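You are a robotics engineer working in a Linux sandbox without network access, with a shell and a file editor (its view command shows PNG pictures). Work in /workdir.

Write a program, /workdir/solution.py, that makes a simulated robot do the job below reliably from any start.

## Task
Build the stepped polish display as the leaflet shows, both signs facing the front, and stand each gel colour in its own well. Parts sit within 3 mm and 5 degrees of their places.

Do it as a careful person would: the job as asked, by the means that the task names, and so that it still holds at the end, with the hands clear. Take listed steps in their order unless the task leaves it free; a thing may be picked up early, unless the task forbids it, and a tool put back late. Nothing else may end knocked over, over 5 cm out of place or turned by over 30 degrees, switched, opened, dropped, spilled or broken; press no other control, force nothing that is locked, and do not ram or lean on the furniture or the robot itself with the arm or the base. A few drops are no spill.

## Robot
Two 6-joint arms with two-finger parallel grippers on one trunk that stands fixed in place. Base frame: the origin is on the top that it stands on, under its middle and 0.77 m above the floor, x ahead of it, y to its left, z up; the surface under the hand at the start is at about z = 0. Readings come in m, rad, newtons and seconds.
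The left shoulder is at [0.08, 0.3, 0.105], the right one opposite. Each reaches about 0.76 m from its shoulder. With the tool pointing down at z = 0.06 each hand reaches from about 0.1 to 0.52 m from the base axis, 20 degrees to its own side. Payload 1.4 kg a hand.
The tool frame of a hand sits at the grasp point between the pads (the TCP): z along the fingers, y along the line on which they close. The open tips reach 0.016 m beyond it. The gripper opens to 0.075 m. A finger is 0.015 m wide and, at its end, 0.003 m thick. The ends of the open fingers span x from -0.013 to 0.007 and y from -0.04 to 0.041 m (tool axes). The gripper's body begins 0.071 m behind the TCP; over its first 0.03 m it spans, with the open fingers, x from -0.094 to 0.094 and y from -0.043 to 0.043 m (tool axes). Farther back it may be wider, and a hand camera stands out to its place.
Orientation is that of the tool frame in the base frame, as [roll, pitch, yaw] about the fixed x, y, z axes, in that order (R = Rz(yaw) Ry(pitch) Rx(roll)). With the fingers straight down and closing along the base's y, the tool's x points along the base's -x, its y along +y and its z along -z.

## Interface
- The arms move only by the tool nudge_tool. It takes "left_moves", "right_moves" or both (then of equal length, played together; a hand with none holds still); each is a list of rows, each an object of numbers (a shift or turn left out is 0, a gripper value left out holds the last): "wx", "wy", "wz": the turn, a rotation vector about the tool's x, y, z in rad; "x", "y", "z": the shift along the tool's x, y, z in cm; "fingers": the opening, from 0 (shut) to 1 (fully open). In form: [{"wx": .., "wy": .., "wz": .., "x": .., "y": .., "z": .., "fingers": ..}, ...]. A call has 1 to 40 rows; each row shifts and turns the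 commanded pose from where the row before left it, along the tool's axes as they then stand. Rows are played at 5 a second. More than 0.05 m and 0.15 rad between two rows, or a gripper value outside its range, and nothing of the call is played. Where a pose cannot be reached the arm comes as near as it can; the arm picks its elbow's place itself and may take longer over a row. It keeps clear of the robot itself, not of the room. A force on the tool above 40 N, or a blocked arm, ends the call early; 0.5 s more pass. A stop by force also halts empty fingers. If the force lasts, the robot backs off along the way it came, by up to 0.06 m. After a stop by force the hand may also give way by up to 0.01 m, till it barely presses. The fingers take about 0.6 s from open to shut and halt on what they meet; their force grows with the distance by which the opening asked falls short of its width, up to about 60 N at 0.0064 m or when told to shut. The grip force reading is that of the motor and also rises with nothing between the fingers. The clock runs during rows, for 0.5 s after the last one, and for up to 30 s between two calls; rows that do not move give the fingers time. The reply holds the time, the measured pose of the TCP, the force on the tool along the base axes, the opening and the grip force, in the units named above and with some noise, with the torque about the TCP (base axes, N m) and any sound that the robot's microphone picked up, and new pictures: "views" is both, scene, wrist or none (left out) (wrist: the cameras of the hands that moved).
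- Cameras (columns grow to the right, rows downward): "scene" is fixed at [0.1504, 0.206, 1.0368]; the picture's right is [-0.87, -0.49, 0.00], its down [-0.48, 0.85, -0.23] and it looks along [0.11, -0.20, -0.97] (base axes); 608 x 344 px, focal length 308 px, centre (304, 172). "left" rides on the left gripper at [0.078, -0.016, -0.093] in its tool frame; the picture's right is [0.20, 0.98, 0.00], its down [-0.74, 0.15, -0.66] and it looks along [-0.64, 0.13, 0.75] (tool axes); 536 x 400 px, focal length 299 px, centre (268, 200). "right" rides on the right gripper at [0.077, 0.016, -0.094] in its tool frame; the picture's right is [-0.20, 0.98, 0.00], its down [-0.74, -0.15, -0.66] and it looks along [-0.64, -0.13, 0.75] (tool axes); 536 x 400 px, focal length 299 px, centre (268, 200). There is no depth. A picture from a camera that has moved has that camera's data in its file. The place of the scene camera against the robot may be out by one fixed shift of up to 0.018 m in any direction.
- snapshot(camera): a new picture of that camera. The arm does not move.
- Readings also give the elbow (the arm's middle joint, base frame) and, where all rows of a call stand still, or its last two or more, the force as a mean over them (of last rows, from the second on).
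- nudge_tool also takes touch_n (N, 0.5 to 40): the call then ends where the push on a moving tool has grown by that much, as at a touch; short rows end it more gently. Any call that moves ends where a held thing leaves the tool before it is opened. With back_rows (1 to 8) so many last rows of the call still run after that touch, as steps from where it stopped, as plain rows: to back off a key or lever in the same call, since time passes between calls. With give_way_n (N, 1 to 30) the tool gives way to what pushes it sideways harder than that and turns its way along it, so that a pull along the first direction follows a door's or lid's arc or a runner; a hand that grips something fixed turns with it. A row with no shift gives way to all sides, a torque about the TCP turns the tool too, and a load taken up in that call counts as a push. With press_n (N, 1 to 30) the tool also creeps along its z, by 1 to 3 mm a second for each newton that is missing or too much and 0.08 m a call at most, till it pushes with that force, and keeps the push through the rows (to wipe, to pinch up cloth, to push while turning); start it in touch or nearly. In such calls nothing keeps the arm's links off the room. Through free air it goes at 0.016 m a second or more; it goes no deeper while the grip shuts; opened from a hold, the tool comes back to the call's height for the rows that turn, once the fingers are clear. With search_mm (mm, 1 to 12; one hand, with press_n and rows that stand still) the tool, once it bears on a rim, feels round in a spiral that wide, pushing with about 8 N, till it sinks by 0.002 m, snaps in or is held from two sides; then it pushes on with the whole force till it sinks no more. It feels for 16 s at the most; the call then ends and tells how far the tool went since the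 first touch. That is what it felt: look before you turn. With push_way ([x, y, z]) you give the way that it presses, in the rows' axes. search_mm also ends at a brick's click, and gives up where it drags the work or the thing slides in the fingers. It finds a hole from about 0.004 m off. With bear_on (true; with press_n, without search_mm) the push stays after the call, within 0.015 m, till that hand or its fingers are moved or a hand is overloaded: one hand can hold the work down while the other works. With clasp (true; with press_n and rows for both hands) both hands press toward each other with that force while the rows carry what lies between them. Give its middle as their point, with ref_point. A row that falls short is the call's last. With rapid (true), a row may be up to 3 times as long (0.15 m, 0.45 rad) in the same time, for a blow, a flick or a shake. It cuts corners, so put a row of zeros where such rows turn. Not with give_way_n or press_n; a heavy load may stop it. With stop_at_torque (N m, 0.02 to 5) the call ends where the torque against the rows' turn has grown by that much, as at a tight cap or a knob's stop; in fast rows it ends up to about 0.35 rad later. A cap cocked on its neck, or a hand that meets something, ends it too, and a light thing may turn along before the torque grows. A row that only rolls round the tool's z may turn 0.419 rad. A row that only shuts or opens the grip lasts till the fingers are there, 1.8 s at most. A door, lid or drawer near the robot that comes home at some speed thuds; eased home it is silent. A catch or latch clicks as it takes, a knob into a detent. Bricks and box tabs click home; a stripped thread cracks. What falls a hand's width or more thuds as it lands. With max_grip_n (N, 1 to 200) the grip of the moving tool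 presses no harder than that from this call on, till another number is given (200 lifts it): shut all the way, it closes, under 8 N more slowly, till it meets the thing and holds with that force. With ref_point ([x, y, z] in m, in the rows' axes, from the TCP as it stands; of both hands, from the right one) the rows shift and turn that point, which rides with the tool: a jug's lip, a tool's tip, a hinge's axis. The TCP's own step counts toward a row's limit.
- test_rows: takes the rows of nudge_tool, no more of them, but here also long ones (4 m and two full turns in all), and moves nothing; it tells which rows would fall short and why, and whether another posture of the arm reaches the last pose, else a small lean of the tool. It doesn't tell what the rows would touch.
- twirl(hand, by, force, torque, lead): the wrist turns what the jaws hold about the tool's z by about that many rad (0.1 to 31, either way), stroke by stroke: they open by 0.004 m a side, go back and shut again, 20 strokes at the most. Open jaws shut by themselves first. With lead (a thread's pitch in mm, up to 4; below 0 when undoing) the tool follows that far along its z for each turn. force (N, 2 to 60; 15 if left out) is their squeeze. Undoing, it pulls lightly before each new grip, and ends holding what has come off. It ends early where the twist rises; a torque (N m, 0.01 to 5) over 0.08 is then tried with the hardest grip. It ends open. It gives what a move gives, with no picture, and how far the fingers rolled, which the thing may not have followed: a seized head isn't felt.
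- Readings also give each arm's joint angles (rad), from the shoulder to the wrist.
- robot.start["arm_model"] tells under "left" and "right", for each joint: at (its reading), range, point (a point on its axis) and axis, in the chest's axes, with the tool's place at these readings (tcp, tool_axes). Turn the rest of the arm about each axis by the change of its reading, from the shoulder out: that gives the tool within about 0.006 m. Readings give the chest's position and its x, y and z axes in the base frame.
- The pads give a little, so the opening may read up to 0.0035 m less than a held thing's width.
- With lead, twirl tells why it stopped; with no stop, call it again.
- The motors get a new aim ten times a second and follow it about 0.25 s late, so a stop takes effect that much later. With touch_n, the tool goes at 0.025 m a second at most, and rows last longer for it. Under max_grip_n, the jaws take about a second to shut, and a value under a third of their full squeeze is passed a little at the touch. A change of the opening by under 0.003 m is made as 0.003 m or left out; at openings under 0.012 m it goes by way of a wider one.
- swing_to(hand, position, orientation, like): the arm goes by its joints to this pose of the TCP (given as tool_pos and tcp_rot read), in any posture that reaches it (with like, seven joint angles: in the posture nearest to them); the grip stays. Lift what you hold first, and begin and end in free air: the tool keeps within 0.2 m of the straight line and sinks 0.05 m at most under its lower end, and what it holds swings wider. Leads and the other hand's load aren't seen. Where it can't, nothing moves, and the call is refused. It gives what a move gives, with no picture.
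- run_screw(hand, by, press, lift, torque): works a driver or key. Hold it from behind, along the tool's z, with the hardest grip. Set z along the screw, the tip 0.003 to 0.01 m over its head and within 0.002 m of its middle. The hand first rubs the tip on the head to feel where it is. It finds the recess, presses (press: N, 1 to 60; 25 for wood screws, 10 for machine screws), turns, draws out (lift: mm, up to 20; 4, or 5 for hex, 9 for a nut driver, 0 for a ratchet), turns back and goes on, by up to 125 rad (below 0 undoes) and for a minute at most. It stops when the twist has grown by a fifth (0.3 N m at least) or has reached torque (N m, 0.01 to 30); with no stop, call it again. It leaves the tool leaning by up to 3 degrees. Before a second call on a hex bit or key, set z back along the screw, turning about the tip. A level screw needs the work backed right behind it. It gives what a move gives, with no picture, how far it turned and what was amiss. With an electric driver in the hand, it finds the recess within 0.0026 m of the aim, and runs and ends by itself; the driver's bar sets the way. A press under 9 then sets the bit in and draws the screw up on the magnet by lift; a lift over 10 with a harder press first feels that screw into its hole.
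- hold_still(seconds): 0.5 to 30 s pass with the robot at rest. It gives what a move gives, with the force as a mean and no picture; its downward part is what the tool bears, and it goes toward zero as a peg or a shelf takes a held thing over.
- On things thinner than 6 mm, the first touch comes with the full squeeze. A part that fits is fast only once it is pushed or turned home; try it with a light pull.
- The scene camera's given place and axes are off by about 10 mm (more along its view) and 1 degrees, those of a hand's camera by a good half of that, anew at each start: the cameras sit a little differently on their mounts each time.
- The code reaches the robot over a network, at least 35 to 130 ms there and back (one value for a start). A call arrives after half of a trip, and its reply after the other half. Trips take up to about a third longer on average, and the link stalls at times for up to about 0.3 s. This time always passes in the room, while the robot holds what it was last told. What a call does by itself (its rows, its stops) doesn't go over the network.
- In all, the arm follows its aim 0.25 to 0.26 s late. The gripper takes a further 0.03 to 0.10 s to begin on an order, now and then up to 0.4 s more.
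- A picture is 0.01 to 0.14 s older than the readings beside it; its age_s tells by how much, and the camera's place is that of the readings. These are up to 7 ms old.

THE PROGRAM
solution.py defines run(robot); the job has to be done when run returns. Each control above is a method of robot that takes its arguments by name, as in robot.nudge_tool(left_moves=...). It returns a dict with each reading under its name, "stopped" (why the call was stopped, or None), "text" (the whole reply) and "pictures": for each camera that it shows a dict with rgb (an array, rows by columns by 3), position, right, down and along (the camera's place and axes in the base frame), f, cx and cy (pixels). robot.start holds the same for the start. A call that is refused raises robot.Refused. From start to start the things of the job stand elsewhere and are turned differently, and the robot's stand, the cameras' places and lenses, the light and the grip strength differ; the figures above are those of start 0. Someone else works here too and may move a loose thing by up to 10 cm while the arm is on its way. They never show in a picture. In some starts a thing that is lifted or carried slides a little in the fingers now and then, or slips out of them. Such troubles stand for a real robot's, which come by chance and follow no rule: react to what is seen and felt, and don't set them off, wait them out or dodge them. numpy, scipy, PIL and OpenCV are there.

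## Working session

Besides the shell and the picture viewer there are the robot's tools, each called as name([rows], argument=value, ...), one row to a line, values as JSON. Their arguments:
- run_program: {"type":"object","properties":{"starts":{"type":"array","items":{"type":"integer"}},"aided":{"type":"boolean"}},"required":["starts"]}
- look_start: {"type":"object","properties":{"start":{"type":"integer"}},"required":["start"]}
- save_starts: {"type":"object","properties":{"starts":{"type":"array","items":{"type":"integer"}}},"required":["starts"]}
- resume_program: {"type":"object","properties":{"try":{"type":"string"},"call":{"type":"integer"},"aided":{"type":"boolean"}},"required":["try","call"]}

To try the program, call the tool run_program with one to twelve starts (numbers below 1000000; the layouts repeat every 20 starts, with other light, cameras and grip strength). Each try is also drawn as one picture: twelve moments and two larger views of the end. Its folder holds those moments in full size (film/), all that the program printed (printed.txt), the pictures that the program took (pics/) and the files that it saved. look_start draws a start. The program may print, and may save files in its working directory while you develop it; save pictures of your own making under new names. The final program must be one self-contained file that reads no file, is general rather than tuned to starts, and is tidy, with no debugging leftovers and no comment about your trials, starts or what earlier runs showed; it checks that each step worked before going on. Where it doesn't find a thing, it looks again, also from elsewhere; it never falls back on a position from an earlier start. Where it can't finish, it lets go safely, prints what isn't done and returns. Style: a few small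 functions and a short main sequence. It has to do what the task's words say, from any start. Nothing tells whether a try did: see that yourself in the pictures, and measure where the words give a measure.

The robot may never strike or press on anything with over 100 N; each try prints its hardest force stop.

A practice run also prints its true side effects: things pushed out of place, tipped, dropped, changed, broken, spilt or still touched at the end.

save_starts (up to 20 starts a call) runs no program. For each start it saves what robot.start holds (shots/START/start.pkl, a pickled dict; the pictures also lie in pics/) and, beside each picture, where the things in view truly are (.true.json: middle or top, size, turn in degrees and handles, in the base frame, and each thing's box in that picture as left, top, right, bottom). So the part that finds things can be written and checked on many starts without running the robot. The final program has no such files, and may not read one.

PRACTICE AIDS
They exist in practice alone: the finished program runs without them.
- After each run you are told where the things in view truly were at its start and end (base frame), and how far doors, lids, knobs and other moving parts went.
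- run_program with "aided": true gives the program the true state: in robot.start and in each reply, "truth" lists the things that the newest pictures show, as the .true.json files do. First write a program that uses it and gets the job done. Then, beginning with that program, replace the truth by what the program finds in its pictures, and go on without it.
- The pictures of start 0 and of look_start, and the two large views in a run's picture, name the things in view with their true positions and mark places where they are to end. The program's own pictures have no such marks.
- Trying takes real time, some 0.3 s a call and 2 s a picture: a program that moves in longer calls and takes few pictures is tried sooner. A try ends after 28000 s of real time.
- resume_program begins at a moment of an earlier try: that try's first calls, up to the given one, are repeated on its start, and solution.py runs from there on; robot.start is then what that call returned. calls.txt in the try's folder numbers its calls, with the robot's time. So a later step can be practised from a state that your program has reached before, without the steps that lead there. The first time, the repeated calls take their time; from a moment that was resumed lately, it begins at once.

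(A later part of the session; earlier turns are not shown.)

```bash
cd /workdir; cat src/a_geom.py src/b_shapes.py src/c_vision.py
```

```text
"""Builds the stepped polish display and fills it with the twelve gel colours.

Lengths are in mm and poses are 4 x 4 matrices. Every part is known by its edges,
which are fitted to the pictures of the hand cameras: one hand works while the
other watches, and each part is lined up with its place before it is lowered.
"""
import contextlib
import dataclasses
import functools
import itertools

import cv2
import numpy as np
from numpy.linalg import inv, norm
from scipy.optimize import least_squares, linear_sum_assignment
from scipy.spatial import ConvexHull
from scipy.spatial.transform import Rotation

DEG = np.pi / 180


class Failed(Exception):
    """A step did not work out."""


class Missing(Exception):
    """A part is nowhere to be found."""


# ---------------------------------------------------------------- geometry

def rot(vector):
    return cv2.Rodrigues(np.asarray(vector, float))[0]


def pose(position, rotation=np.eye(3)):
    T = np.eye(4)
    T[:3, :3], T[:3, 3] = rotation, position
    return T


def at(x=0, y=0, z=0, yaw=0):
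    return pose([x, y, z], rot([0, 0, yaw * DEG]))


def up(height):
    return pose([0, 0, height])


def pitched(angle):
    return pose([0, 0, 0], rot([0, angle * DEG, 0]))


def hovering(T, height):
    """The pose raised along the most upright of its own axes."""
    k = abs(T[2, :3]).argmax()
    return pose(height * np.sign(T[2, k]) * T[:3, k]) @ T


def tool(x, y, z, yaw=0, lean=0):
    """A hand whose camera faces along yaw, its fingers leaning that way from straight down."""
    return at(x, y, z, yaw) @ pitched(180 - lean)


def apply(T, points):
    return np.asarray(points) @ T[:3, :3].T + T[:3, 3]


def moved(T, twist):
    return T @ pose(twist[:3], rot(twist[3:]))


def offset(A, B):
    """The twist that moves A to B, in A's axes."""
    D = inv(A) @ B
    return np.r_[D[:3, 3], Rotation.from_matrix(D[:3, :3]).as_rotvec()]


def heading(T):
    return np.arctan2(T[1, 0], T[0, 0]) / DEG


def tilt(T):
    return np.arccos(np.clip(T[2, 2], -1, 1)) / DEG


def wrap(angle):
    return (angle + 180) % 360 - 180


def level(T):
    return at(*T[:3, 3], heading(T))


def grid(*axes):
    return np.stack(np.meshgrid(*axes, indexing="ij"), -1).reshape(-1, len(axes)).astype(float)


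def span(reach, step):
    return np.arange(-(reach // step), reach // step + 1) * step


def spread(shift, turn):
    """Standard deviations of a pose, from mm and degrees."""
    return np.r_[np.broadcast_to(shift, 3), np.broadcast_to(turn, 3) * DEG]


# ---------------------------------------------------------------- the parts' shapes

def loop(corners, hole=False):
    """Edges (start, end, dark) round the corners; a hole, anticlockwise, is dark inside."""
    return [(a, b, hole) for a, b in zip(corners, np.roll(corners, -1, 0))]


def rectangle(x, y, width, depth, z):
    return np.array([(x + i * width / 2, y + j * depth / 2, z)
                     for i, j in ((-1, -1), (1, -1), (1, 1), (-1, 1))])


def circle(x, radius, z, count=32):
    angles = np.arange(count) * 2 * np.pi / count
    return np.c_[x + radius * np.cos(angles), radius * np.sin(angles), np.full(count, z)]


def prism(a, b):
    return loop(a) + loop(b) + [(p, q, False) for p, q in zip(a, b)]


def sample(edges, step):
    """Rows of point, direction and dark flag along the edges."""
    rows = [np.zeros((0, 7))]
    for a, b, dark in edges:
        a, b = np.array(a, float), np.array(b, float)
        length = norm(b - a)
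        count = max(1, round(length / step))
        points = a + np.outer((np.arange(count) + .5) / count, b - a)
        rows.append(np.c_[points, np.tile(np.r_[(b - a) / length, dark], (count, 1))])
    return np.vstack(rows)


class Shape:
    """Edges to look for, convex solids that hide and collide, and spots that pass a test of colour."""

    def __init__(self, edges, solids, step=3., looks=(), rack=-np.inf):
        self.edges, self.looks = sample(edges, step), dict(looks)
        self.rack = rack  # below this height its edges are hidden while it stands
        self.corners = np.vstack(solids)
        struts = [(a, b, False) for solid in solids if len(solid) < 12 for a, b in itertools.combinations(solid, 2)]
        cloud = np.vstack([self.corners, sample(struts, 7)[:, :3]])
        self.cloud = cloud[np.unique(cloud // 5, axis=0, return_index=True)[1].tolist() + list(range(len(self.corners)))]
        self.solids = [np.unique(ConvexHull(s).equations.round(5), axis=0) for s in solids]

    def outline(self, eye):
        return self.edges

    def hides(self, points, eye, margin):
        hidden = np.zeros(len(points), bool)
        for planes in self.solids:
            here = points @ planes[:, :3].T + planes[:, 3] - margin
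            there = planes[:, :3] @ eye + planes[:, 3] - margin
            cut = here / np.where(here == there, 1e-9, here - there)
            enter = np.where(here > 0, np.where(there > 0, 2, cut), 0).max(1)
            leave = np.where((here <= 0) & (there > 0), cut, 1).min(1)
            hidden |= enter < leave
        return hidden

    def distance(self, points, far=20):
        points = points[((points > self.corners.min(0) - far) & (points < self.corners.max(0) + far)).all(1)]
        return min((points @ p[:, :3].T + p[:, 3]).max(1).min(initial=far) for p in self.solids)


class Turned(Shape):
    """A shape of round sections, each a list of (radius, height); its outline depends on the eye."""

    def __init__(self, sections, rims):
        self.sections = sections
        super().__init__([edge for rim in rims for edge in loop(circle(0, *rim))],
                         [np.vstack([circle(0, *ring, 24) for ring in section]) for section in sections])

    def outline(self, eye):
        flanks = []
        for section, side in itertools.product(self.sections, (-1, 1)):
            angle = np.arctan2(eye[1], eye[0]) + side * np.arccos(min(section[0][0] / norm(eye[:2]), 1))
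            flanks.append([(r * np.cos(angle), r * np.sin(angle), z) for r, z in section[:2]] + [False])
        return np.vstack([self.edges, sample(flanks, 1.5)])


class Sign(Shape):
    """A card of 4 mm from one half of its outline. Its ends tell where it is only when it is seen from a face."""

    def __init__(self, half, looks):
        profile, (x, z) = half + [(-x, z) for x, z in half[::-1]], np.max(half, 0)
        sides = [edge for y in (-2, 2) for edge in loop([(x, y, z) for x, z in profile])]
        tips = [((x, -2, z), (x, 2, z), False) for x, z in profile if z == half[-1][1]]
        super().__init__([(a, b, dark) for a, b, dark in sides if a[2] == b[2]], [grid((-x, x), (-2, 2), (0, z))],
                         2.5, looks, RACK)
        self.ends, self.tips = sample([(a, b, dark) for a, b, dark in sides if a[2] != b[2]], 1), sample(tips, .7)

    def outline(self, eye):
        return np.vstack([self.edges, self.ends if abs(eye[1]) > 35 else self.tips[self.tips[:, 0] * eye[0] > 0]])


def is_brown(r, g, b):
    return (r > 1.08 * g) & (r > 1.12 * b) & (g < 135)


def is_pink(r, g, b):
    return (r > .98 * g) & (b > .88 * g) & (r > 100)


def is_rosy(r, g, b):
    return is_pink(r, g, b) & (r * b > 1.09 * g * g)


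def is_white(r, g, b):
    return (r < 1.3 * b) & (g > 90)


def is_black(r, g, b):
    return (g < 55) & (r < 1.5 * g + 6)


def is_plum(r, g, b):
    return (g < 55) & (r > 1.4 * g + 3)


def is_lettered(r, g, b):
    ground = cv2.morphologyEx(g, cv2.MORPH_OPEN, np.ones((9, 9)))
    return cv2.dilate(np.uint8((ground < 55) & (g > 1.4 * ground + 15)), np.ones((3, 3))) > 0


def board(width, depth, holes, looks):
    foot, top = rectangle(0, 0, width, depth, 0), rectangle(0, 0, width, depth, 16)
    rims = [edge for hole in holes for edge in loop(hole, True)]
    return Shape(prism(foot, top) + rims, [np.vstack([foot, top])], 3, looks)


class Panel(Shape):
    """A stepped plate of 6 mm. Seen edge-on, it is the short edges across it that tell where it is."""

    def __init__(self):
        profile, blocks = [(-80, 0)], [(58, 80, 0, 145), (58, 66.5, 0, 165), (71.5, 80, 0, 165)]
        for y, z in STEPS:
            profile += [(y - 23, z), (y - 8, z), (y - 8, z + 16), (y + 8, z + 16), (y + 8, z), (y + 23, z)]
            blocks += [(y - 23, 80, 0, z), (y - 8, y + 8, 0, z + 16)]
        profile += [(58, 165), (66.5, 165), (66.5, 145), (71.5, 145), (71.5, 165), (80, 165), (80, 0)]
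        faces = [np.array([(x, y, z) for y, z in profile]) for x in (-3, 3)]
        spots = [(0, y, z + h) for y, z in STEPS for h in (-4, 8)] + [(0, 69, z) for z in (30, 70, 110)]
        super().__init__(prism(*faces), [grid((-3, 3), b[:2], b[2:]) for b in blocks], 2.5,
                         {is_white: np.array(spots)}, RACK)
        self.across = sample([((-2.2, y, z), (2.2, y, z), False) for y, z in profile], .6)

    def outline(self, eye):
        return np.vstack([self.edges, self.across]) if abs(eye[0]) < 30 else self.edges


def finger(side):
    tip, back, heel = (5.5, -.4, 16), (-6, -.4, 16), (-48, 2, -30)
    flank = [(5.5, 2.9, 16), (5.7, 7.45, -10.5), (5.8, 23.7, -50)]
    edges = [(tip, back), (back, heel), (tip, (5.8, 3.3, -55)), flank[:2], flank[1:]]
    waist = [flank[1], (5.7, 1, -10.5), (-30, 1, -10.5), (-30, 6, -10.5)]
    solids = [[tip, back, flank[0], (-6, 2.9, 16)] + waist,
              waist + [flank[2], (5.8, 3, -50), heel, (-48, 14, -30), (-48, 3, -50), (-48, 24, -50)],
              [heel, (-48, 14, -30), *grid([-94], (3, 26), (-46, -62)), *grid([9], (3, 26), (-50, -62))]]
    mirror = np.array([1, side, 1])
    return Shape([(a * mirror, b * mirror, False) for a, b in edges], [s * mirror for s in solids], 1.5)


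RACK = 13
STEPS = ((-57, 20), (-11, 45), (35, 70))  # middle and height of a side panel's steps
WELLS = (-63, -21, 21, 63)
COLOURS = dict(white=(215, 210, 205), grey=(88, 88, 90), brown=(90, 46, 24), black=(32, 25, 20),
               green=(37, 95, 28), teal=(40, 165, 168), blue=(40, 52, 146), purple=(80, 27, 105),
               pink=(192, 108, 136), red=(180, 30, 33), orange=(184, 80, 14), yellow=(210, 188, 35))
BASE = board(240, 200, [rectangle(-95, 8, 7, 161, 16), rectangle(95, 8, 7, 161, 16), rectangle(0, -87, 81, 5, 16)],
             {is_brown: grid((-110, -60, 0, 60, 110), (-70, 0, 90), [16])})
SHELF = board(220, 42, [rectangle(x, 0, 7, 17, 16) for x in (-95, 95)] + [circle(x, 15.05, 16) for x in WELLS],
              {is_pink: grid((-104, -84, -42, 0, 42, 84, 104), (-14, 14), [16])})
HEADER = Sign([(91.5, 0), (91.5, 10), (98.5, 10), (98.5, 0), (110, 0), (110, 42), (107.7, 47.7), (102, 50)],
              {is_plum: grid((-100, -80, -60, 60, 80, 100), [0], (20, 40)), is_lettered: grid(span(40, 8), [0], [25])})
PRICE = Sign([(40, 0), (40, 36)],
             {is_black: grid((-36, 36), [0], (14, 22, 32)), is_lettered: grid(span(25, 5), [0], [23])})
PANEL = Panel()
BOTTLE = Turned([[(14, 0), (14, 30), (12.5, 36), (9.5, 39)], [(9.55, 42), (8.6, 70.8), (7.6, 71.8)]],
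                [(14, .6), (14.15, 23.55), (14.15, 25.3), (9.7, 39.3), (9.7, 42.7), (7.6, 71.8)])
FINGERS = finger(-1), finger(1)
WRIST = Shape([], [grid((-94, 10), (-44, 44), (-84, -55)), grid((-94, -14), (-30, 30), (-195, -84))])
CAMERA = Shape([], [grid((-13, 13), (-13, 13), (-26, 0))])
SHOULDER = Shape([], [np.vstack([circle(0, *ring, 16) for ring in ((60, 0), (44, 130), (25, 165))])])

# ---------------------------------------------------------------- seeing

class Body:
    """A pose on a parent (or in the room), how unsure it is, and a shape if it has one."""

    def __init__(self, local, doubt=np.zeros(6), shape=None, parent=None):
        self.local, self.doubt, self.shape, self.parent = local, doubt, shape, parent
        self.support = self.seen = self.merit = 0
        self.home = self.colour = None  # its place on the parent once it is seated, and the colour of a gel
        self.original = None

    @property
    def pose(self):
        return self.parent.pose @ self.local if self.parent else self.local

    def chain(self):
        return [self] + (self.parent.chain() if self.parent else [])

    def attach(self, parent, doubt, home=None):
        self.local = inv(parent.pose) @ self.pose if parent else self.pose
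        self.parent, self.doubt, self.home = parent, doubt, home

    def double(self, parent, doubt=np.zeros(6)):
        """A stand-in at the same place that moves with this parent and can be fitted on its own."""
        body = Body(inv(parent.pose) @ self.pose, doubt, self.shape, parent)
        body.original = self
        return body


class Shot:
    """A picture, the camera that took it and the bodies that may block the view."""

    def __init__(self, picture, camera, blockers):
        self.rgb, self.camera, self.blockers = picture["rgb"], camera, blockers
        self.focal, self.centre = picture["f"], np.array([picture["cx"], picture["cy"]]) - .5
        self.size = np.array(self.rgb.shape[1::-1])
        self.image = cv2.GaussianBlur(self.rgb.astype(np.float32), (0, 0), .7)
        self.maps = {}

    def fix_to(self, parent):
        """Keep the camera and the hands where they are now against this body."""
        self.camera = self.camera.double(parent)
        self.blockers = [body if parent in body.chain() else body.double(parent) for body in self.blockers]
        return self

    def project(self, points):
        local = apply(inv(self.camera.pose), points)
        return local[..., :2] / np.maximum(local[..., 2:], 1) * self.focal + self.centre

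    def in_view(self, points, own=None, skip=None):
        pixels, eye = self.project(points), self.camera.pose[:3, 3]
        free = ((pixels > 4) & (pixels < self.size - 5)).all(1)
        for body in {*self.blockers, own} - {None, skip}:
            back = inv(body.pose)
            margin = -.15 if body is own else 1.2
            free[free] = ~body.shape.hides(apply(back, points[free]), apply(back, eye), margin)
        return free

    def edges(self, thing):
        rows = thing.shape.outline(apply(inv(thing.pose), self.camera.pose[:3, 3]))
        points = apply(thing.pose, rows[:, :3])
        bare = (points[:, 2] > thing.shape.rack) | (tilt(thing.pose) > 45)
        return rows[self.in_view(points, thing, thing.original) & bare]

    def trace(self, T, rows):
        """Where edge samples fall in the picture, and their normals there."""
        pixels = self.project(apply(T, rows[:, :3]))
        along = self.project(apply(T, rows[:, :3] + .1 * rows[:, 3:6])) - pixels
        return pixels, along[:, ::-1] * [-1, 1] / (norm(along, axis=1, keepdims=True) + 1e-9)

    def match(self, T, rows, window):
        """The likeliest real edge across each sample: pixel, normal, weight and bright side."""
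        pixels, normals = self.trace(T, rows)
        steps = span(window + 1.5, .5)
        profile = 0
        for aside in (-1.2, 0, 1.2):
            line = pixels + aside * normals[:, ::-1] * [-1, 1]
            spots = (line[:, None] + steps[:, None] * normals[:, None]).astype(np.float32)
            profile += cv2.remap(self.image, spots, None, cv2.INTER_CUBIC, None, cv2.BORDER_REPLICATE) / 3
        change, steps = profile[:, 2:] - profile[:, :-2], steps[2:-2]
        slope, rise = norm(change, axis=2), np.sign(change.sum(2))[:, 1:-1]
        before, peak, after = slope[:, :-2], slope[:, 1:-1], slope[:, 2:]
        strength = peak / np.sqrt(profile[:, 2:-2].mean(2).clip(0) / 100 + .15)
        strength *= (peak > before) & (peak >= after) & (rise * rows[:, 6:] >= 0)
        best = np.arange(len(rows)), (np.sqrt(strength) * np.exp(-(steps / window) ** 2)).argmax(1)
        shift = steps[best[1]] + (.25 * (before - after) / np.minimum(before - 2 * peak + after, -1e-6))[best]
        weight = np.clip((strength[best] - 3) / 10, 0, 1)
        return pixels + np.where(weight > 0, shift, 0)[:, None] * normals, normals, weight, rise[best]

    def edge_maps(self, slack):
        """For eight directions, how much of an edge there is within slack pixels."""
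        if slack not in self.maps:
            dx, dy = (cv2.Sobel(np.sqrt(self.image + 10), -1, i, 1 - i) / 8 for i in (1, 0))
            maps = []
            for angle in np.arange(8) * np.pi / 8:
                across = norm(dx * np.cos(angle) + dy * np.sin(angle), axis=2)
                along = norm(dy * np.cos(angle) - dx * np.sin(angle), axis=2)
                edge = np.clip((across - 1.5 * along) / .5, 0, 1).astype(np.float32)
                edge = cv2.dilate(edge, np.ones((2 * slack - 1,) * 2))
                maps.append(cv2.GaussianBlur(edge, (0, 0), .5 * slack + .3))
            self.maps[slack] = np.array(maps)
        return self.maps[slack]

    def clean_maps(self, slack):
        """The edge maps, marked down where the picture is busy with edges of all directions."""
        if -slack not in self.maps:
            maps = self.edge_maps(slack)
            self.maps[-slack] = maps - .7 * np.roll(maps, 4, 0)
        return self.maps[-slack]

    def index(self, points):
        pixels = np.rint(self.project(points)).astype(int).clip(0, self.size - 1)
        return pixels[..., 1], pixels[..., 0]

    def ways(self, T, rows):
        """Which of the eight edge maps each edge sample belongs to."""
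        normals = self.trace(T, rows)[1]
        return np.rint(np.arctan2(normals[:, 1], normals[:, 0]) * 8 / np.pi).astype(int) % 8

    def coloured(self, test):
        if test not in self.maps:
            self.maps[test] = test(*self.image.transpose(2, 0, 1))
        return self.maps[test]

    def clear_to(self, depth):
        """For every fourth pixel, whether no known body is in the way up to this depth."""
        rows, columns = np.arange(0, self.size[1], 4), np.arange(0, self.size[0], 4)
        rays = (grid(rows, columns)[:, ::-1] - self.centre) / self.focal
        return self.in_view(apply(self.camera.pose, depth * np.c_[rays, np.ones(len(rays))])).reshape(len(rows), -1)

    def free(self):
        """The pixels to search in: those that look past the hand."""
        return self.clear_to(170)

    def gather(self, maps, points, *layers):
        """For each set of points, the sum of the maps' values there and how many of them are in view."""
        v, u = self.index(points)
        shown = self.free[v // 4, u // 4]
        return np.array([(maps[(*layers, v, u)] * shown).sum(1), shown.sum(1)])

    def score(self, thing, shifts, slack):
        """The edge evidence for the thing at each of these shifts in the room."""
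        rows = self.edges(thing)
        rows = rows[::len(rows) // 150 + 1]
        v, u = self.index(apply(thing.pose, rows[:, :3]) + shifts[:, None])
        return self.edge_maps(slack)[self.ways(thing.pose, rows), v, u].sum(1)


def snap(shots, body, things, shifts, slack=1):
    """Shift the body, along its own axes, to where the things' edges agree best with the pictures."""
    total = -1e-3 * norm(shifts, axis=1)
    for shot, thing in itertools.product(shots, things):
        sense = (body in thing.chain()) - (body in shot.camera.chain())
        if sense:
            total += shot.score(thing, sense * shifts @ body.pose[:3, :3].T, slack)
    body.local = body.local @ pose(shifts[total.argmax()])


def edge_equations(shot, thing, rows, found, bodies):
    """The edge samples' misses in pixels, and their derivatives by each body's twist."""
    points, camera = apply(thing.pose, rows[:, :3]), shot.camera.pose
    local, (pixels, normals) = apply(inv(camera), points), found[:2]
    pull = np.c_[normals, -(normals * local[:, :2]).sum(1) / local[:, 2]] * shot.focal / local[:, 2:]
    pull = pull @ camera[:3, :3].T
    columns = []
    for body in bodies:
        sense = (body in thing.chain()) - (body in shot.camera.chain())
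        T = body.pose
        columns.append(sense * body.doubt * np.c_[pull @ T[:3, :3], np.cross(points - T[:3, 3], pull) @ T[:3, :3]])
    return ((pixels - shot.project(points)) * normals).sum(1), np.hstack(columns)


def unsure(shots, things):
    chains = [body for end in things + [shot.camera for shot in shots] for body in end.chain()]
    return [body for body in dict.fromkeys(chains) if body.doubt.any()]


def restore(saved):
    for body, local in saved.items():
        body.local = local


def fit(shots, things, windows=(4, 3, 2, 2)):
    """Move all unsure bodies until the things' edges lie on those in the pictures."""
    bodies = unsure(shots, things)
    starts, count = [body.local if body.home is None else body.home for body in bodies], 6 * len(bodies)
    twists = [offset(start, body.local) / np.where(body.doubt, body.doubt, 1) for start, body in zip(starts, bodies)]
    state = np.r_[np.ravel(twists), np.zeros(len(shots))]  # the last tell how far each picture's bright sides swell
    pairs = [(k, shot, thing, shot.edges(thing)) for k, shot in enumerate(shots) for thing in things]
    pairs = [pair for pair in pairs if len(pair[3])]
    hits = {thing: [] for thing in things}
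    for window in windows:
        matches = [shot.match(thing.pose, rows, window) for _, shot, thing, rows in pairs]
        for _ in range(3):
            normal, gradient = np.eye(len(state)), -state
            hits = {thing: [] for thing in things}
            for (k, shot, thing, rows), found in zip(pairs, matches):
                miss, jacobian = edge_equations(shot, thing, rows, found, bodies)
                swell = np.outer(-.15 * found[3], np.arange(len(shots)) == k)
                jacobian, miss = np.c_[jacobian, swell], miss - swell @ state[count:]
                weight = 2.5 / window * found[2] / (1 + (5 * miss / window) ** 2)
                normal = normal + jacobian.T * weight @ jacobian
                gradient = gradient + jacobian.T * weight @ miss
                hits[thing] += list((found[2] > .1) & (abs(miss) < .8))
            state = state + np.linalg.solve(normal, gradient)
            for k, (body, start) in enumerate(zip(bodies, starts)):
                body.local = moved(start, state[6 * k:6 * k + 6] * body.doubt)
    for thing, hit in hits.items():
        thing.seen, thing.support = len(hit), sum(hit) / max(len(hit), 20)


def support(things):
    """The share of these things' edges that the last fit found."""
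    return sum(thing.support * thing.seen for thing in things) / max(sum(thing.seen for thing in things), 100)


def likeness(shots, shape, places, turn, slack):
    """How much of the shape's colour and outline the pictures show, at each of these places."""
    score, likely = np.zeros(len(places)), np.ones(len(places), bool)
    for test, spots in shape.looks.items():
        points = apply(turn, spots) + places[likely, None]
        hits, shown = np.sum([shot.gather(shot.coloured(test), points) for shot in shots], 0)
        likely[likely] = hits > .5 * np.maximum(shown, .4 * len(spots) * len(shots) ** .5)
    tiles = places[:, :2] // 70 @ [1, 100]
    for tile in np.unique(tiles[likely]):
        kept, found = likely & (tiles == tile), []
        T = pose(places[kept].mean(0)) @ turn
        for shot in shots:
            eye = apply(inv(T), shot.camera.pose[:3, 3])
            rows = shape.outline(eye)
            rows = rows[::len(rows) // 200 + 1]
            rows = rows[~shape.hides(rows[:, :3], eye, -.15)]
            points = apply(turn, rows[:, :3]) + places[kept, None]
            found.append(shot.gather(shot.clean_maps(slack), points, shot.ways(T, rows)) / len(rows))
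        hits, shown = np.sum(found, 0)
        score[kept] = hits / (.7 * shown + .3 * len(shots) ** .5)
    return score


def search(shots, shape, places, yaws, doubt, slack, count, slopes=(0,)):
    """Bodies of this shape that the pictures may show among these places, the best first."""
    turns = np.array([at(yaw=yaw) @ pitched(slope) for yaw in yaws for slope in slopes])
    scores, found = np.array([likeness(shots, shape, places, turn, slack) for turn in turns if count]), []
    start = {body: body.local for body in unsure(shots, [])}
    while len(found) < count and scores.max(initial=0) > .15:
        i, j = np.unravel_index(scores.argmax(), scores.shape)
        found.append(Body(pose(places[j]) @ turns[i], doubt, shape))
        fit(shots, found[-1:], (3 * slack, 2 * slack, slack, 3, 2))
        restore(start)
        found[-1].merit = scores.max() ** .5 * found[-1].support
        alike = turns[:, :3, 0] @ turns[i, :3, 0] > np.cos(11.9 * DEG)
        scores[np.ix_(alike, norm(places - places[j], axis=1) < 14)] = 0
    return sorted(found, key=lambda thing: -thing.merit)


def best_fit(shots, things, mover, twists, shifts, bonus=0, slack=2):
    """Fit the things as they are, with a bonus, and from the best shift after each twist; keep what suits the first."""
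    thing, bodies = things[0], unsure(shots, things)
    start = {body: body.local for body in bodies}
    best = -1, 0, 0, start
    for twist in [None, *twists]:
        restore(start)
        if twist is not None:
            mover.local = moved(mover.local, twist)
            snap(shots, mover, [thing], shifts, slack)
        fit(shots, things, (10, 6, 4, 3, 2, 2) if np.any(twist) else (4, 3, 2, 2))
        score = thing.support + bonus * (twist is None)
        if score > best[0] + .02:
            best = score, thing.support, thing.seen, {body: body.local for body in bodies}
        if best[0] > (.92 if twist is not None else .97):
            break
    thing.support, thing.seen = best[1:3]
    restore(best[3])
    return thing.support


def hone(shots, thing, reach, sizes=(1, -1)):
    """Fit one thing that may be off by reach and turned by these multiples of its doubt; gives its support."""
    axes = [axis for axis in np.diag(thing.doubt)[3:] if norm(axis) > DEG]
    shifts = grid(*[span(d, max(1, reach / 8)) for d in np.minimum(reach, 3 * thing.doubt[:3])])
    twists = [np.zeros(6)] + [size * axis for size in sizes for axis in axes]
    if thing.shape is SHELF:  # its edges also fit nearly as well one well farther along
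        twists[1:1] = np.outer((42, -42), np.eye(6)[0])
    return best_fit(shots, [thing], thing, twists, shifts, slack=2 + (reach > 12))


def reconsider(shots, thing):
    """Fit a doubtful find more widely, and mend its merit to match."""
    start, share = {body: body.local for body in unsure(shots, [])}, thing.merit / thing.support
    thing.merit = share * hone(shots, thing, 12, (1, -1, 2.5, -2.5))
    restore(start)
```

```bash
cd /workdir; cat src/d_arm.py src/e_calib.py src/f_way.py
```

```text
# ---------------------------------------------------------------- moving

def tool_reading(reply, name):
    rotation = Rotation.from_euler("xyz", reply[name + "_tcp_rot"]).as_matrix()
    return pose(1000 * np.array(reply[name + "_tool_pos"]), rotation)


def frame(position, axes):
    return pose(1000 * np.array(position), Rotation.from_matrix(np.transpose(axes)).as_matrix())


def camera_reading(picture):
    return frame(picture["position"], [picture["right"], picture["down"], picture["along"]])


class Arm(Body):
    """An arm; as a body it is the true pose of its tool, as far as that is known."""

    def __init__(self, robot, name):
        super().__init__(np.eye(4))
        self.robot, self.name, self.side = robot, name, 1 if name == "left" else -1
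        start, joints = robot.start, [0, 1, 3, 4, 5, 6]
        model, chest = start["arm_model"][name], np.array([0, 0, .105])
        self.rest, self.limits = np.array(model["at"])[joints], np.array(model["range"])[joints]
        self.pivots, self.axes = 1000 * (np.array(model["point"])[joints] + chest), np.array(model["axis"])[joints]
        self.rest_pose = frame(model["tcp"] + chest, model["tool_axes"])
        self.command = tool_reading(start, name)
        self.mount = inv(self.command) @ camera_reading(start["pictures"][name])
        self.camera = Body(self.mount, parent=self)
        self.fingers = [Body(np.eye(4), shape=shape, parent=self) for shape in FINGERS]
        self.gripper = self.fingers + [Body(np.eye(4), shape=WRIST, parent=self),
                                       Body(np.eye(4), shape=CAMERA, parent=self.camera)]
        self.middle = self.solve(tool(340, 300 * self.side, 70))[0]
        self.angles, self.lead, self.expected = self.rest, np.zeros(6), self.local
        self.load = self.grasped = None
        self.adopt(np.zeros(18))
        self.read(start)

    def adopt(self, errors):
        """Take on errors of the joints, the stand and the flange, given in their usual spreads."""
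        self.errors, self.bias = errors, errors[:6] * [.8, .4, .5, 2.2, 1.7, 2.8] * DEG
        self.flange = moved(np.eye(4), errors[6:12] * spread((.6, .6, 1.5), (.25, .15, .1)))
        tip = rot((errors[12:15] * [.35, .4, .05] - [0, .45, 0]) * DEG)
        drift = self.forward(self.middle)[0][:3, 3] - tip @ self.forward(self.middle + self.bias)[0][:3, 3]
        self.stand = pose(drift + errors[15:] * [1.6, 1.4, 1], tip)

    def truly(self, angles):
        return self.stand @ self.forward(angles + self.bias)[0] @ self.flange

    def motors(self, T):
        """The motor angles that bring the tool truly to T, and how far they keep from their limits."""
        angles, solved = self.solve(inv(self.stand) @ T @ inv(self.flange))
        angles = angles - self.bias
        return angles, (np.c_[angles, -angles] - self.limits * [1, -1]).min() if solved else -1

    def forward(self, angles):
        T, pivots, axes = np.eye(4), [], []
        for pivot, axis, angle in zip(self.pivots, self.axes, angles - self.rest):
            pivots.append(apply(T, pivot))
            axes.append(T[:3, :3] @ axis)
            turn = rot(axis * angle)
            T = T @ pose(pivot - turn @ pivot, turn)
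        T = T @ self.rest_pose
        return T, np.c_[np.cross(axes, T[:3, 3] - pivots) / 200, axes].T, pivots

    def bearing(self, T):
        x, y = T[:2, 3] - self.pivots[0, :2]
        return np.arctan2(y, x) / DEG

    def solve(self, T):
        """The joint angles for a tool pose, and whether there are any."""
        angles = self.rest + [self.bearing(T) * DEG * self.axes[0, 2], 0, 0, 0, 0, 0]
        angles[5] += heading(inv(self.forward(angles)[0]) @ T) * DEG * self.axes[5] @ self.rest_pose[:3, 2]
        for _ in range(40):
            now, jacobian, _ = self.forward(angles)
            miss = (offset(now, T).reshape(2, 3) @ now[:3, :3].T / [[200], [1]]).ravel()
            if abs(miss).max() < 1e-5:
                return angles, True
            step = np.linalg.solve(jacobian.T @ jacobian + 1e-4 * np.eye(6), jacobian.T @ miss)
            angles = angles + step * min(1, .4 / abs(step).max())
        return angles, False

    def locate(self, reading):
        """Take a new reading, keeping the correction that the last pictures gave."""
        correction = self.local @ inv(self.expected)
        self.reading, self.angles = reading, self.solve(reading)[0]
        self.expected = self.truly(self.angles)
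        self.local = correction @ self.expected

    def read(self, reply):
        self.locate(tool_reading(reply, self.name))
        self.width = 1000 * reply[self.name + "_width"]
        self.force = np.array(reply[self.name + "_contact_force"])
        for body, side in zip(self.fingers, (-1, 1)):
            body.local = at(y=side * self.width / 2)

    def aim(self, T):
        """The command that should bring the tool truly to T."""
        return self.forward(self.motors(self.expected @ inv(self.local) @ T)[0] + self.lead)[0]

    def learn(self, gain=.6):
        """Lead the joints by more of what they trail their command."""
        lag = self.solve(self.command)[0] - self.angles
        self.lead = np.clip(self.lead + gain * (lag - self.lead), -.09, .09)

    def rows(self, commands):
        twists = [offset(a, b) for a, b in zip([self.command] + commands, commands)]
        return [dict(zip(("x", "y", "z", "wx", "wy", "wz"), map(float, t / [10, 10, 10, 1, 1, 1]))) for t in twists]

    def play(self, commands, opening=None):
        for first in range(0, len(commands), 40):
            rows = self.rows(commands[first:first + 40])
            if opening is not None:
                rows[0]["fingers"] = min(opening / 75, 1)
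            reply = self.robot.nudge_tool(**{self.name + "_moves": rows})
            self.read(reply)
            self.command = commands[first:first + 40][-1]
            trouble = reply["stopped"] or reply.get(self.name + " hand out of reach, approached as far as the arm can")
            if trouble:
                LOG('TROUBLE', self.name, trouble[:200], P(self.reading), P(self.command))
                self.resume()
                raise Failed(f"the {self.name} arm did not get there: {trouble}")

    def resume(self):
        """Make the place where the arm stopped its commanded pose."""
        self.command, self.lead = self.reading, np.zeros(6)
        with contextlib.suppress(self.robot.Refused):
            self.read(self.robot.swing_to(hand=self.name, position=(self.reading[:3, 3] / 1000).tolist(),
                                          orientation=Rotation.from_matrix(self.reading[:3, :3]).as_euler("xyz").tolist()))

    def line(self, start, end, pace):
        """Evenly spaced commands along a straight line, pace mm apart at most."""
        twist = offset(start, end)
        count = int(max(norm(twist[:3]) / pace, norm(twist[3:]) / min(.12, pace / 150))) + 1
        return [moved(start, twist * k / count) for k in range(1, count + 1)]

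    def arc(self, *stops):
        """Tool poses that turn all joints evenly from one set of angles to the next, easing in and out."""
        path = []
        for a, b in zip(stops, stops[1:]):
            for count in itertools.count(max(2, int(abs(b - a).max() / .2))):
                shares = np.linspace(0, 1, count + 1)
                angles = a + np.outer(shares - .1 * np.sin(2 * np.pi * shares), b - a)
                poses = [self.forward(q)[0] for q in angles]
                twists = np.array([offset(p, q) for p, q in zip(poses, poses[1:])])
                if norm(twists[:, :3], axis=1).max() < 40 and norm(twists[:, 3:], axis=1).max() < .145:
                    break
            path += poses[1:]
        return path

    def way(self, goals):
        return self.arc(self.solve(self.command)[0], *[self.motors(goal)[0] for goal in goals])

    def can_reach(self, goals):
        """Whether the robot itself finds these poses in reach, one after the other."""
        commands = self.way(goals[:1])[2::3] + [self.forward(self.motors(goal)[0])[0] for goal in goals]
        text = self.robot.test_rows(**{self.name + "_moves": self.rows(commands)})["text"]
        LOG('TEST', text[:300], P(commands[-1])) if text != 'every row is in reach' else 0
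        return "every row is in reach" in text.lower()

    def cloud(self, opening):
        """Points all over the hand, in the tool's axes."""
        return np.vstack([FINGERS[0].cloud - [0, opening / 2, 0], FINGERS[1].cloud + [0, opening / 2, 0],
                          WRIST.cloud, apply(self.camera.local, CAMERA.cloud)])

    def travel(self, *goals, opening=None):
        """Swing through free air by way of these poses."""
        self.local, self.lead, path = self.expected, np.zeros(6), self.way(goals)
        self.play(path + path[-1:], opening)

    def slide(self, goal, pace=10, opening=None):
        self.play(self.line(self.command, self.aim(goal), pace), opening)

    def settle(self, goal, tolerance=.5, tries=4, pace=6):
        """Work against the joints' friction until the tool is at the goal."""
        for _ in range(tries):
            miss = offset(goal, self.local).reshape(2, 3) @ goal[:3, :3].T * [[1, 1, .4], [80, 80, 80]]
            if norm(miss) < tolerance:
                break
            self.slide(goal, pace)
            self.learn()

    def relax(self):
        """Stop pressing on whatever the hand touches."""
        self.lead = np.zeros(6)
        self.play(self.line(self.command, self.reading, 5))

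    def grip(self, opening):
        self.play([self.command] * 3, opening)

    def recall(self, picture, blockers=()):
        """Take the pose that the arm had for this picture."""
        self.locate(camera_reading(picture) @ inv(self.mount))
        return Shot(picture, self.camera, self.gripper[:3] + list(blockers))

    def still(self, picture):
        """A shot that stays where it was taken when the arm moves on."""
        return self.recall(picture).fix_to(Body(self.pose, self.doubt))

    def picture(self):
        """A picture taken at rest."""
        for _ in range(3):
            picture, before = self.robot.snapshot(camera=self.name)["pictures"][self.name], self.reading
            self.locate(camera_reading(picture) @ inv(self.mount))
            if norm(offset(before, self.reading)[:3]) < .4:
                break
        return picture

    def shot(self, blockers=()):
        return self.recall(self.picture(), blockers)


# ---------------------------------------------------------------- getting to know the arms

def calibrate_camera(arm, pictures):
    """Find where the camera sits on the hand, from the open fingers that all its pictures share."""
    mean = dict(pictures[0], rgb=np.mean([picture["rgb"] for picture in pictures], axis=0))
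    shot = Shot(mean, arm.camera, [])
    snap([shot], arm.camera, arm.fingers, grid(*[span(21, 1.5)] * 3), 2)
    arm.camera.doubt = spread(5, .35)
    fit([shot], arm.fingers, (6, 4, 3, 2, 2))
    arm.camera.doubt = np.zeros(6)
    if min(body.support for body in arm.fingers) < .5:
        raise Failed(f"the {arm.name} camera does not show its fingers")


def calibrate_joints(sightings):
    """Fit the arms' errors to sightings (arm, angles, base seen from the tool); gives the base's pose."""
    arms = list(dict.fromkeys(arm for arm, _, _ in sightings))

    def soften(misses):
        return (misses / (1 + (misses ** 2).mean(-1, keepdims=True) / 6) ** .4).ravel()

    def cost(x):
        own, bases = x.reshape(len(arms), 21), {}
        for arm, values in zip(arms, own):
            arm.adopt(values[3:])
            bases[arm] = at(*values[:2], 0, values[2])
        misses = [offset(bases[arm], arm.truly(angles) @ seen) for arm, angles, seen in sightings]
        return np.r_[soften(misses / spread(.7, .17)), soften(2 * (own[0, :3] - own[-1, :3]) * [1, 1, 3]),
                     own[:, 3:].ravel()]

    guesses = [arm.truly(angles) @ seen for arm, angles, seen in sightings]
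    guess = min(guesses, key=lambda T: sum(min(norm(offset(T, U) / spread(3, 1)), 30) for U in guesses))
    x = np.ravel([np.r_[guess[:2, 3], heading(guess), arm.errors] for arm in arms])
    x = least_squares(cost, x, max_nfev=25).x
    cost(x)
    return at(*x[-21:-19], 0, x[-19])


def calibrate(views):
    """Find the base in these views (arm, picture) and the arms' errors with it; None unless the views agree."""
    sightings, base = {}, None
    for anywhere in (True, False, False):
        for k, (arm, picture) in enumerate(views):
            if k not in sightings:
                shot = arm.recall(picture)
                for thing in find_base(shot)[:1] if anywhere or base is None else [Body(base, spread(15, 3), BASE)]:
                    if hone([shot], thing, 15, () if anywhere else (.6, -.6)) > .92 and thing.seen > 300:
                        sightings[k] = arm, arm.angles, inv(arm.pose) @ thing.pose
        if sightings:
            base = calibrate_joints(list(sightings.values()))
    misses = [norm(offset(base, arm.truly(angles) @ seen)[:3]) for arm, angles, seen in sightings.values()]
    seen_by = [arm for arm, _, _ in sightings.values()]
    LOG('calibration', np.array(misses))
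    return base if min(seen_by.count(arm) for arm, _ in views) > 2 and max(misses) < 6 else None


def find_base(shot, doubt=spread(25, 5)):
    places = grid(np.arange(130, 460, 6), span(160, 6), [0])
    return search([shot], BASE, places, np.arange(-180, 180, 4.), doubt, 5, 6)


# ---------------------------------------------------------------- finding a way

class Cell:
    """The arms and all that is known of the things on the table."""

    def __init__(self, robot):
        self.left, self.right = self.arms = Arm(robot, "left"), Arm(robot, "right")
        self.base, self.lane, self.loose, self.built, self.vacated = None, None, [], {}, []

    @property
    def things(self):
        return [thing for thing in [self.base, *self.built.values(), *self.loose] if thing]

    @property
    def display(self):
        return [self.base, *self.built.values()]

    def other(self, arm):
        return self.right if arm is self.left else self.left

    def without(self, *bodies):
        return [thing for thing in self.things if thing not in bodies]

    def lacks(self, kind):
        return kind.count - sum(thing.shape is kind.shape for thing in self.things)

    def shot(self, arm):
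        return arm.shot(self.things + self.other(arm).gripper)


def clearances(cloud, poses, things):
    """How near these points of a hand come to the table, the robot and the things at each pose, up to 20 mm."""
    things = things + [Body(at(80, y), shape=SHOULDER) for y in (-300, 300)]
    placed = [(inv(thing.pose), thing.shape, apply(thing.pose, thing.shape.corners)) for thing in things]
    boxes = np.array([(corners.min(0) - 20, corners.max(0) + 20) for _, _, corners in placed])
    for T in poses:
        points = apply(T, cloud)
        near = ((boxes[:, 0] < points.max(0)) & (boxes[:, 1] > points.min(0))).all(1)
        yield min([20, points[:, 2].min()] + [shape.distance(apply(back, points))
                                              for back, shape, _ in itertools.compress(placed, near)])


def rate(arm, poses, opening, obstacles, least=2):
    """How awkward these poses are for the arm: infinite if out of reach or too near to something."""
    slack = min(arm.motors(T)[1] for T in poses)
    room = min(clearances(arm.cloud(opening), poses, obstacles)) if slack > .02 + .01 * least else least
    return -min(slack / .2, 1) - 2 * min(room / 10, 1) if room > least else np.inf


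def choose(cell, options):
    """The plan of the cheapest option (cost, arm, poses, plan) that the robot finds in reach; the other arm parks."""
    for cost, arm, poses, plan in sorted(options, key=lambda option: option[0])[:12]:
        if cost < np.inf:
            park(cell, cell.other(arm))
            if arm.can_reach(poses):
                LOG('chose', arm.name, cost, P(poses[-1]))
                return plan


def raised(arm, T, rise, back):
    """The pose higher and nearer to the arm's foot, leaning as much more as its reach needs."""
    T = pose(up(rise)[:3, 3] + back * (arm.pivots[0] - T[:3, 3]) * [1, 1, 0]) @ T
    for lean in (0, 10, 20, 30):
        leaning = T @ pitched(-lean)
        if arm.motors(leaning)[1] > .04:
            break
    return leaning


def route(arm, start, goal, cloud, obstacles):
    """The stops of the shortest of several ways that keeps these points clear, and by how much it falls short."""
    ends, best, way = (start, goal), -np.inf, None
    rooms = list(clearances(cloud, ends, obstacles))
    detours = [(0, 0), (30, 0), (60, 0), (100, 0), (30, .25), (70, .25), (120, .25), (150, 0), (60, .45), (150, .4)]
    for pair in sorted(itertools.product(detours, repeat=2), key=lambda pair: np.sum(np.multiply(pair, [1, 300]))):
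        stops = [raised(arm, T, *detour) for T, detour in zip(ends, pair) if detour[0]] + [goal]
        angles, slacks = zip(*[arm.motors(T) for T in [start] + stops])
        if min(slacks[1:]) <= 0:
            continue
        poses = [arm.truly(q) for a, b in zip(angles, angles[1:])
                 for q in np.linspace(a, b, int(50 * abs(b - a).max()) + 2)]
        margin = np.inf
        for T, room in zip(poses, clearances(cloud, poses, obstacles)):
            wanted = min(15, *[r - 1 + .15 * norm((T - end)[:3, 3]) for r, end in zip(rooms, ends)])
            margin = min(margin, room - wanted if room > min(3, min(rooms) - 1) else -np.inf)
            if margin <= best:
                break
        if margin > best:
            best, way = margin, stops
        if best >= 0:
            break
    return way, -best


def go(cell, arm, goal, opening=None):
    """Swing to the goal with the hand and its load kept clear, if need be by way of where the hand waits."""
    cloud = arm.cloud(max(arm.width, opening or 0))
    if arm.load:
        cloud = np.vstack([cloud] + [apply(inv(arm.pose) @ up(-sag) @ arm.load.pose, arm.load.shape.cloud)
                                     for sag in (0, 10)])
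    obstacles = cell.without(arm.load) + cell.other(arm).gripper
    way, short = route(arm, arm.expected, goal, cloud, obstacles)
    LOG('go', arm.name, P(arm.expected), P(goal), short) if short > 0 else 0
    if short > 3.5:
        halt = waiting_place(cell, arm)
        ways, shorts = zip(*[route(arm, *leg, cloud, obstacles) for leg in ((arm.expected, halt), (halt, goal))])
        LOG('   via', shorts)
        if max(shorts) < short:
            way, short = ways[0] + ways[1], max(shorts)
    if short > 7:
        raise Failed(f"no free way for the {arm.name} hand")
    arm.travel(*way, opening=opening)


def mirrored(arm, x, y, z, yaw, lean):
    """A pose of the left hand, or its mirror image for the right one."""
    return tool(x, arm.side * y, z, -arm.side * yaw, lean)


def waiting_place(cell, arm):
    """Over the arm's own side, and well out of the other's way once it is known what stands there."""
    wide = (cell.loose or cell.built) and not arm.load
    return mirrored(arm, 220, 370, 205, 0, 22) if wide else mirrored(arm, 230, 300, 200, 10, 22)


def park(cell, arm, place=None):
    """Have the hand wait at this place, or else on its own side."""
    place = waiting_place(cell, arm) if place is None else place
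    if norm(offset(arm.pose, place) / spread(25, 8)) > 1:
        go(cell, arm, place, None if arm.load else 75)


def view_from(cell, views, opening):
    """A shot from the handiest of these poses, by either free hand."""
    plan = choose(cell, [(rate(arm, [T], opening, cell.things) + .01 * k, arm, [T], (arm, T))
                         for k, T in enumerate(views) for arm in cell.arms if not arm.load])
    if not plan:
        raise Failed("no hand can look there")
    go(cell, *plan, opening)
    return cell.shot(plan[0])
```

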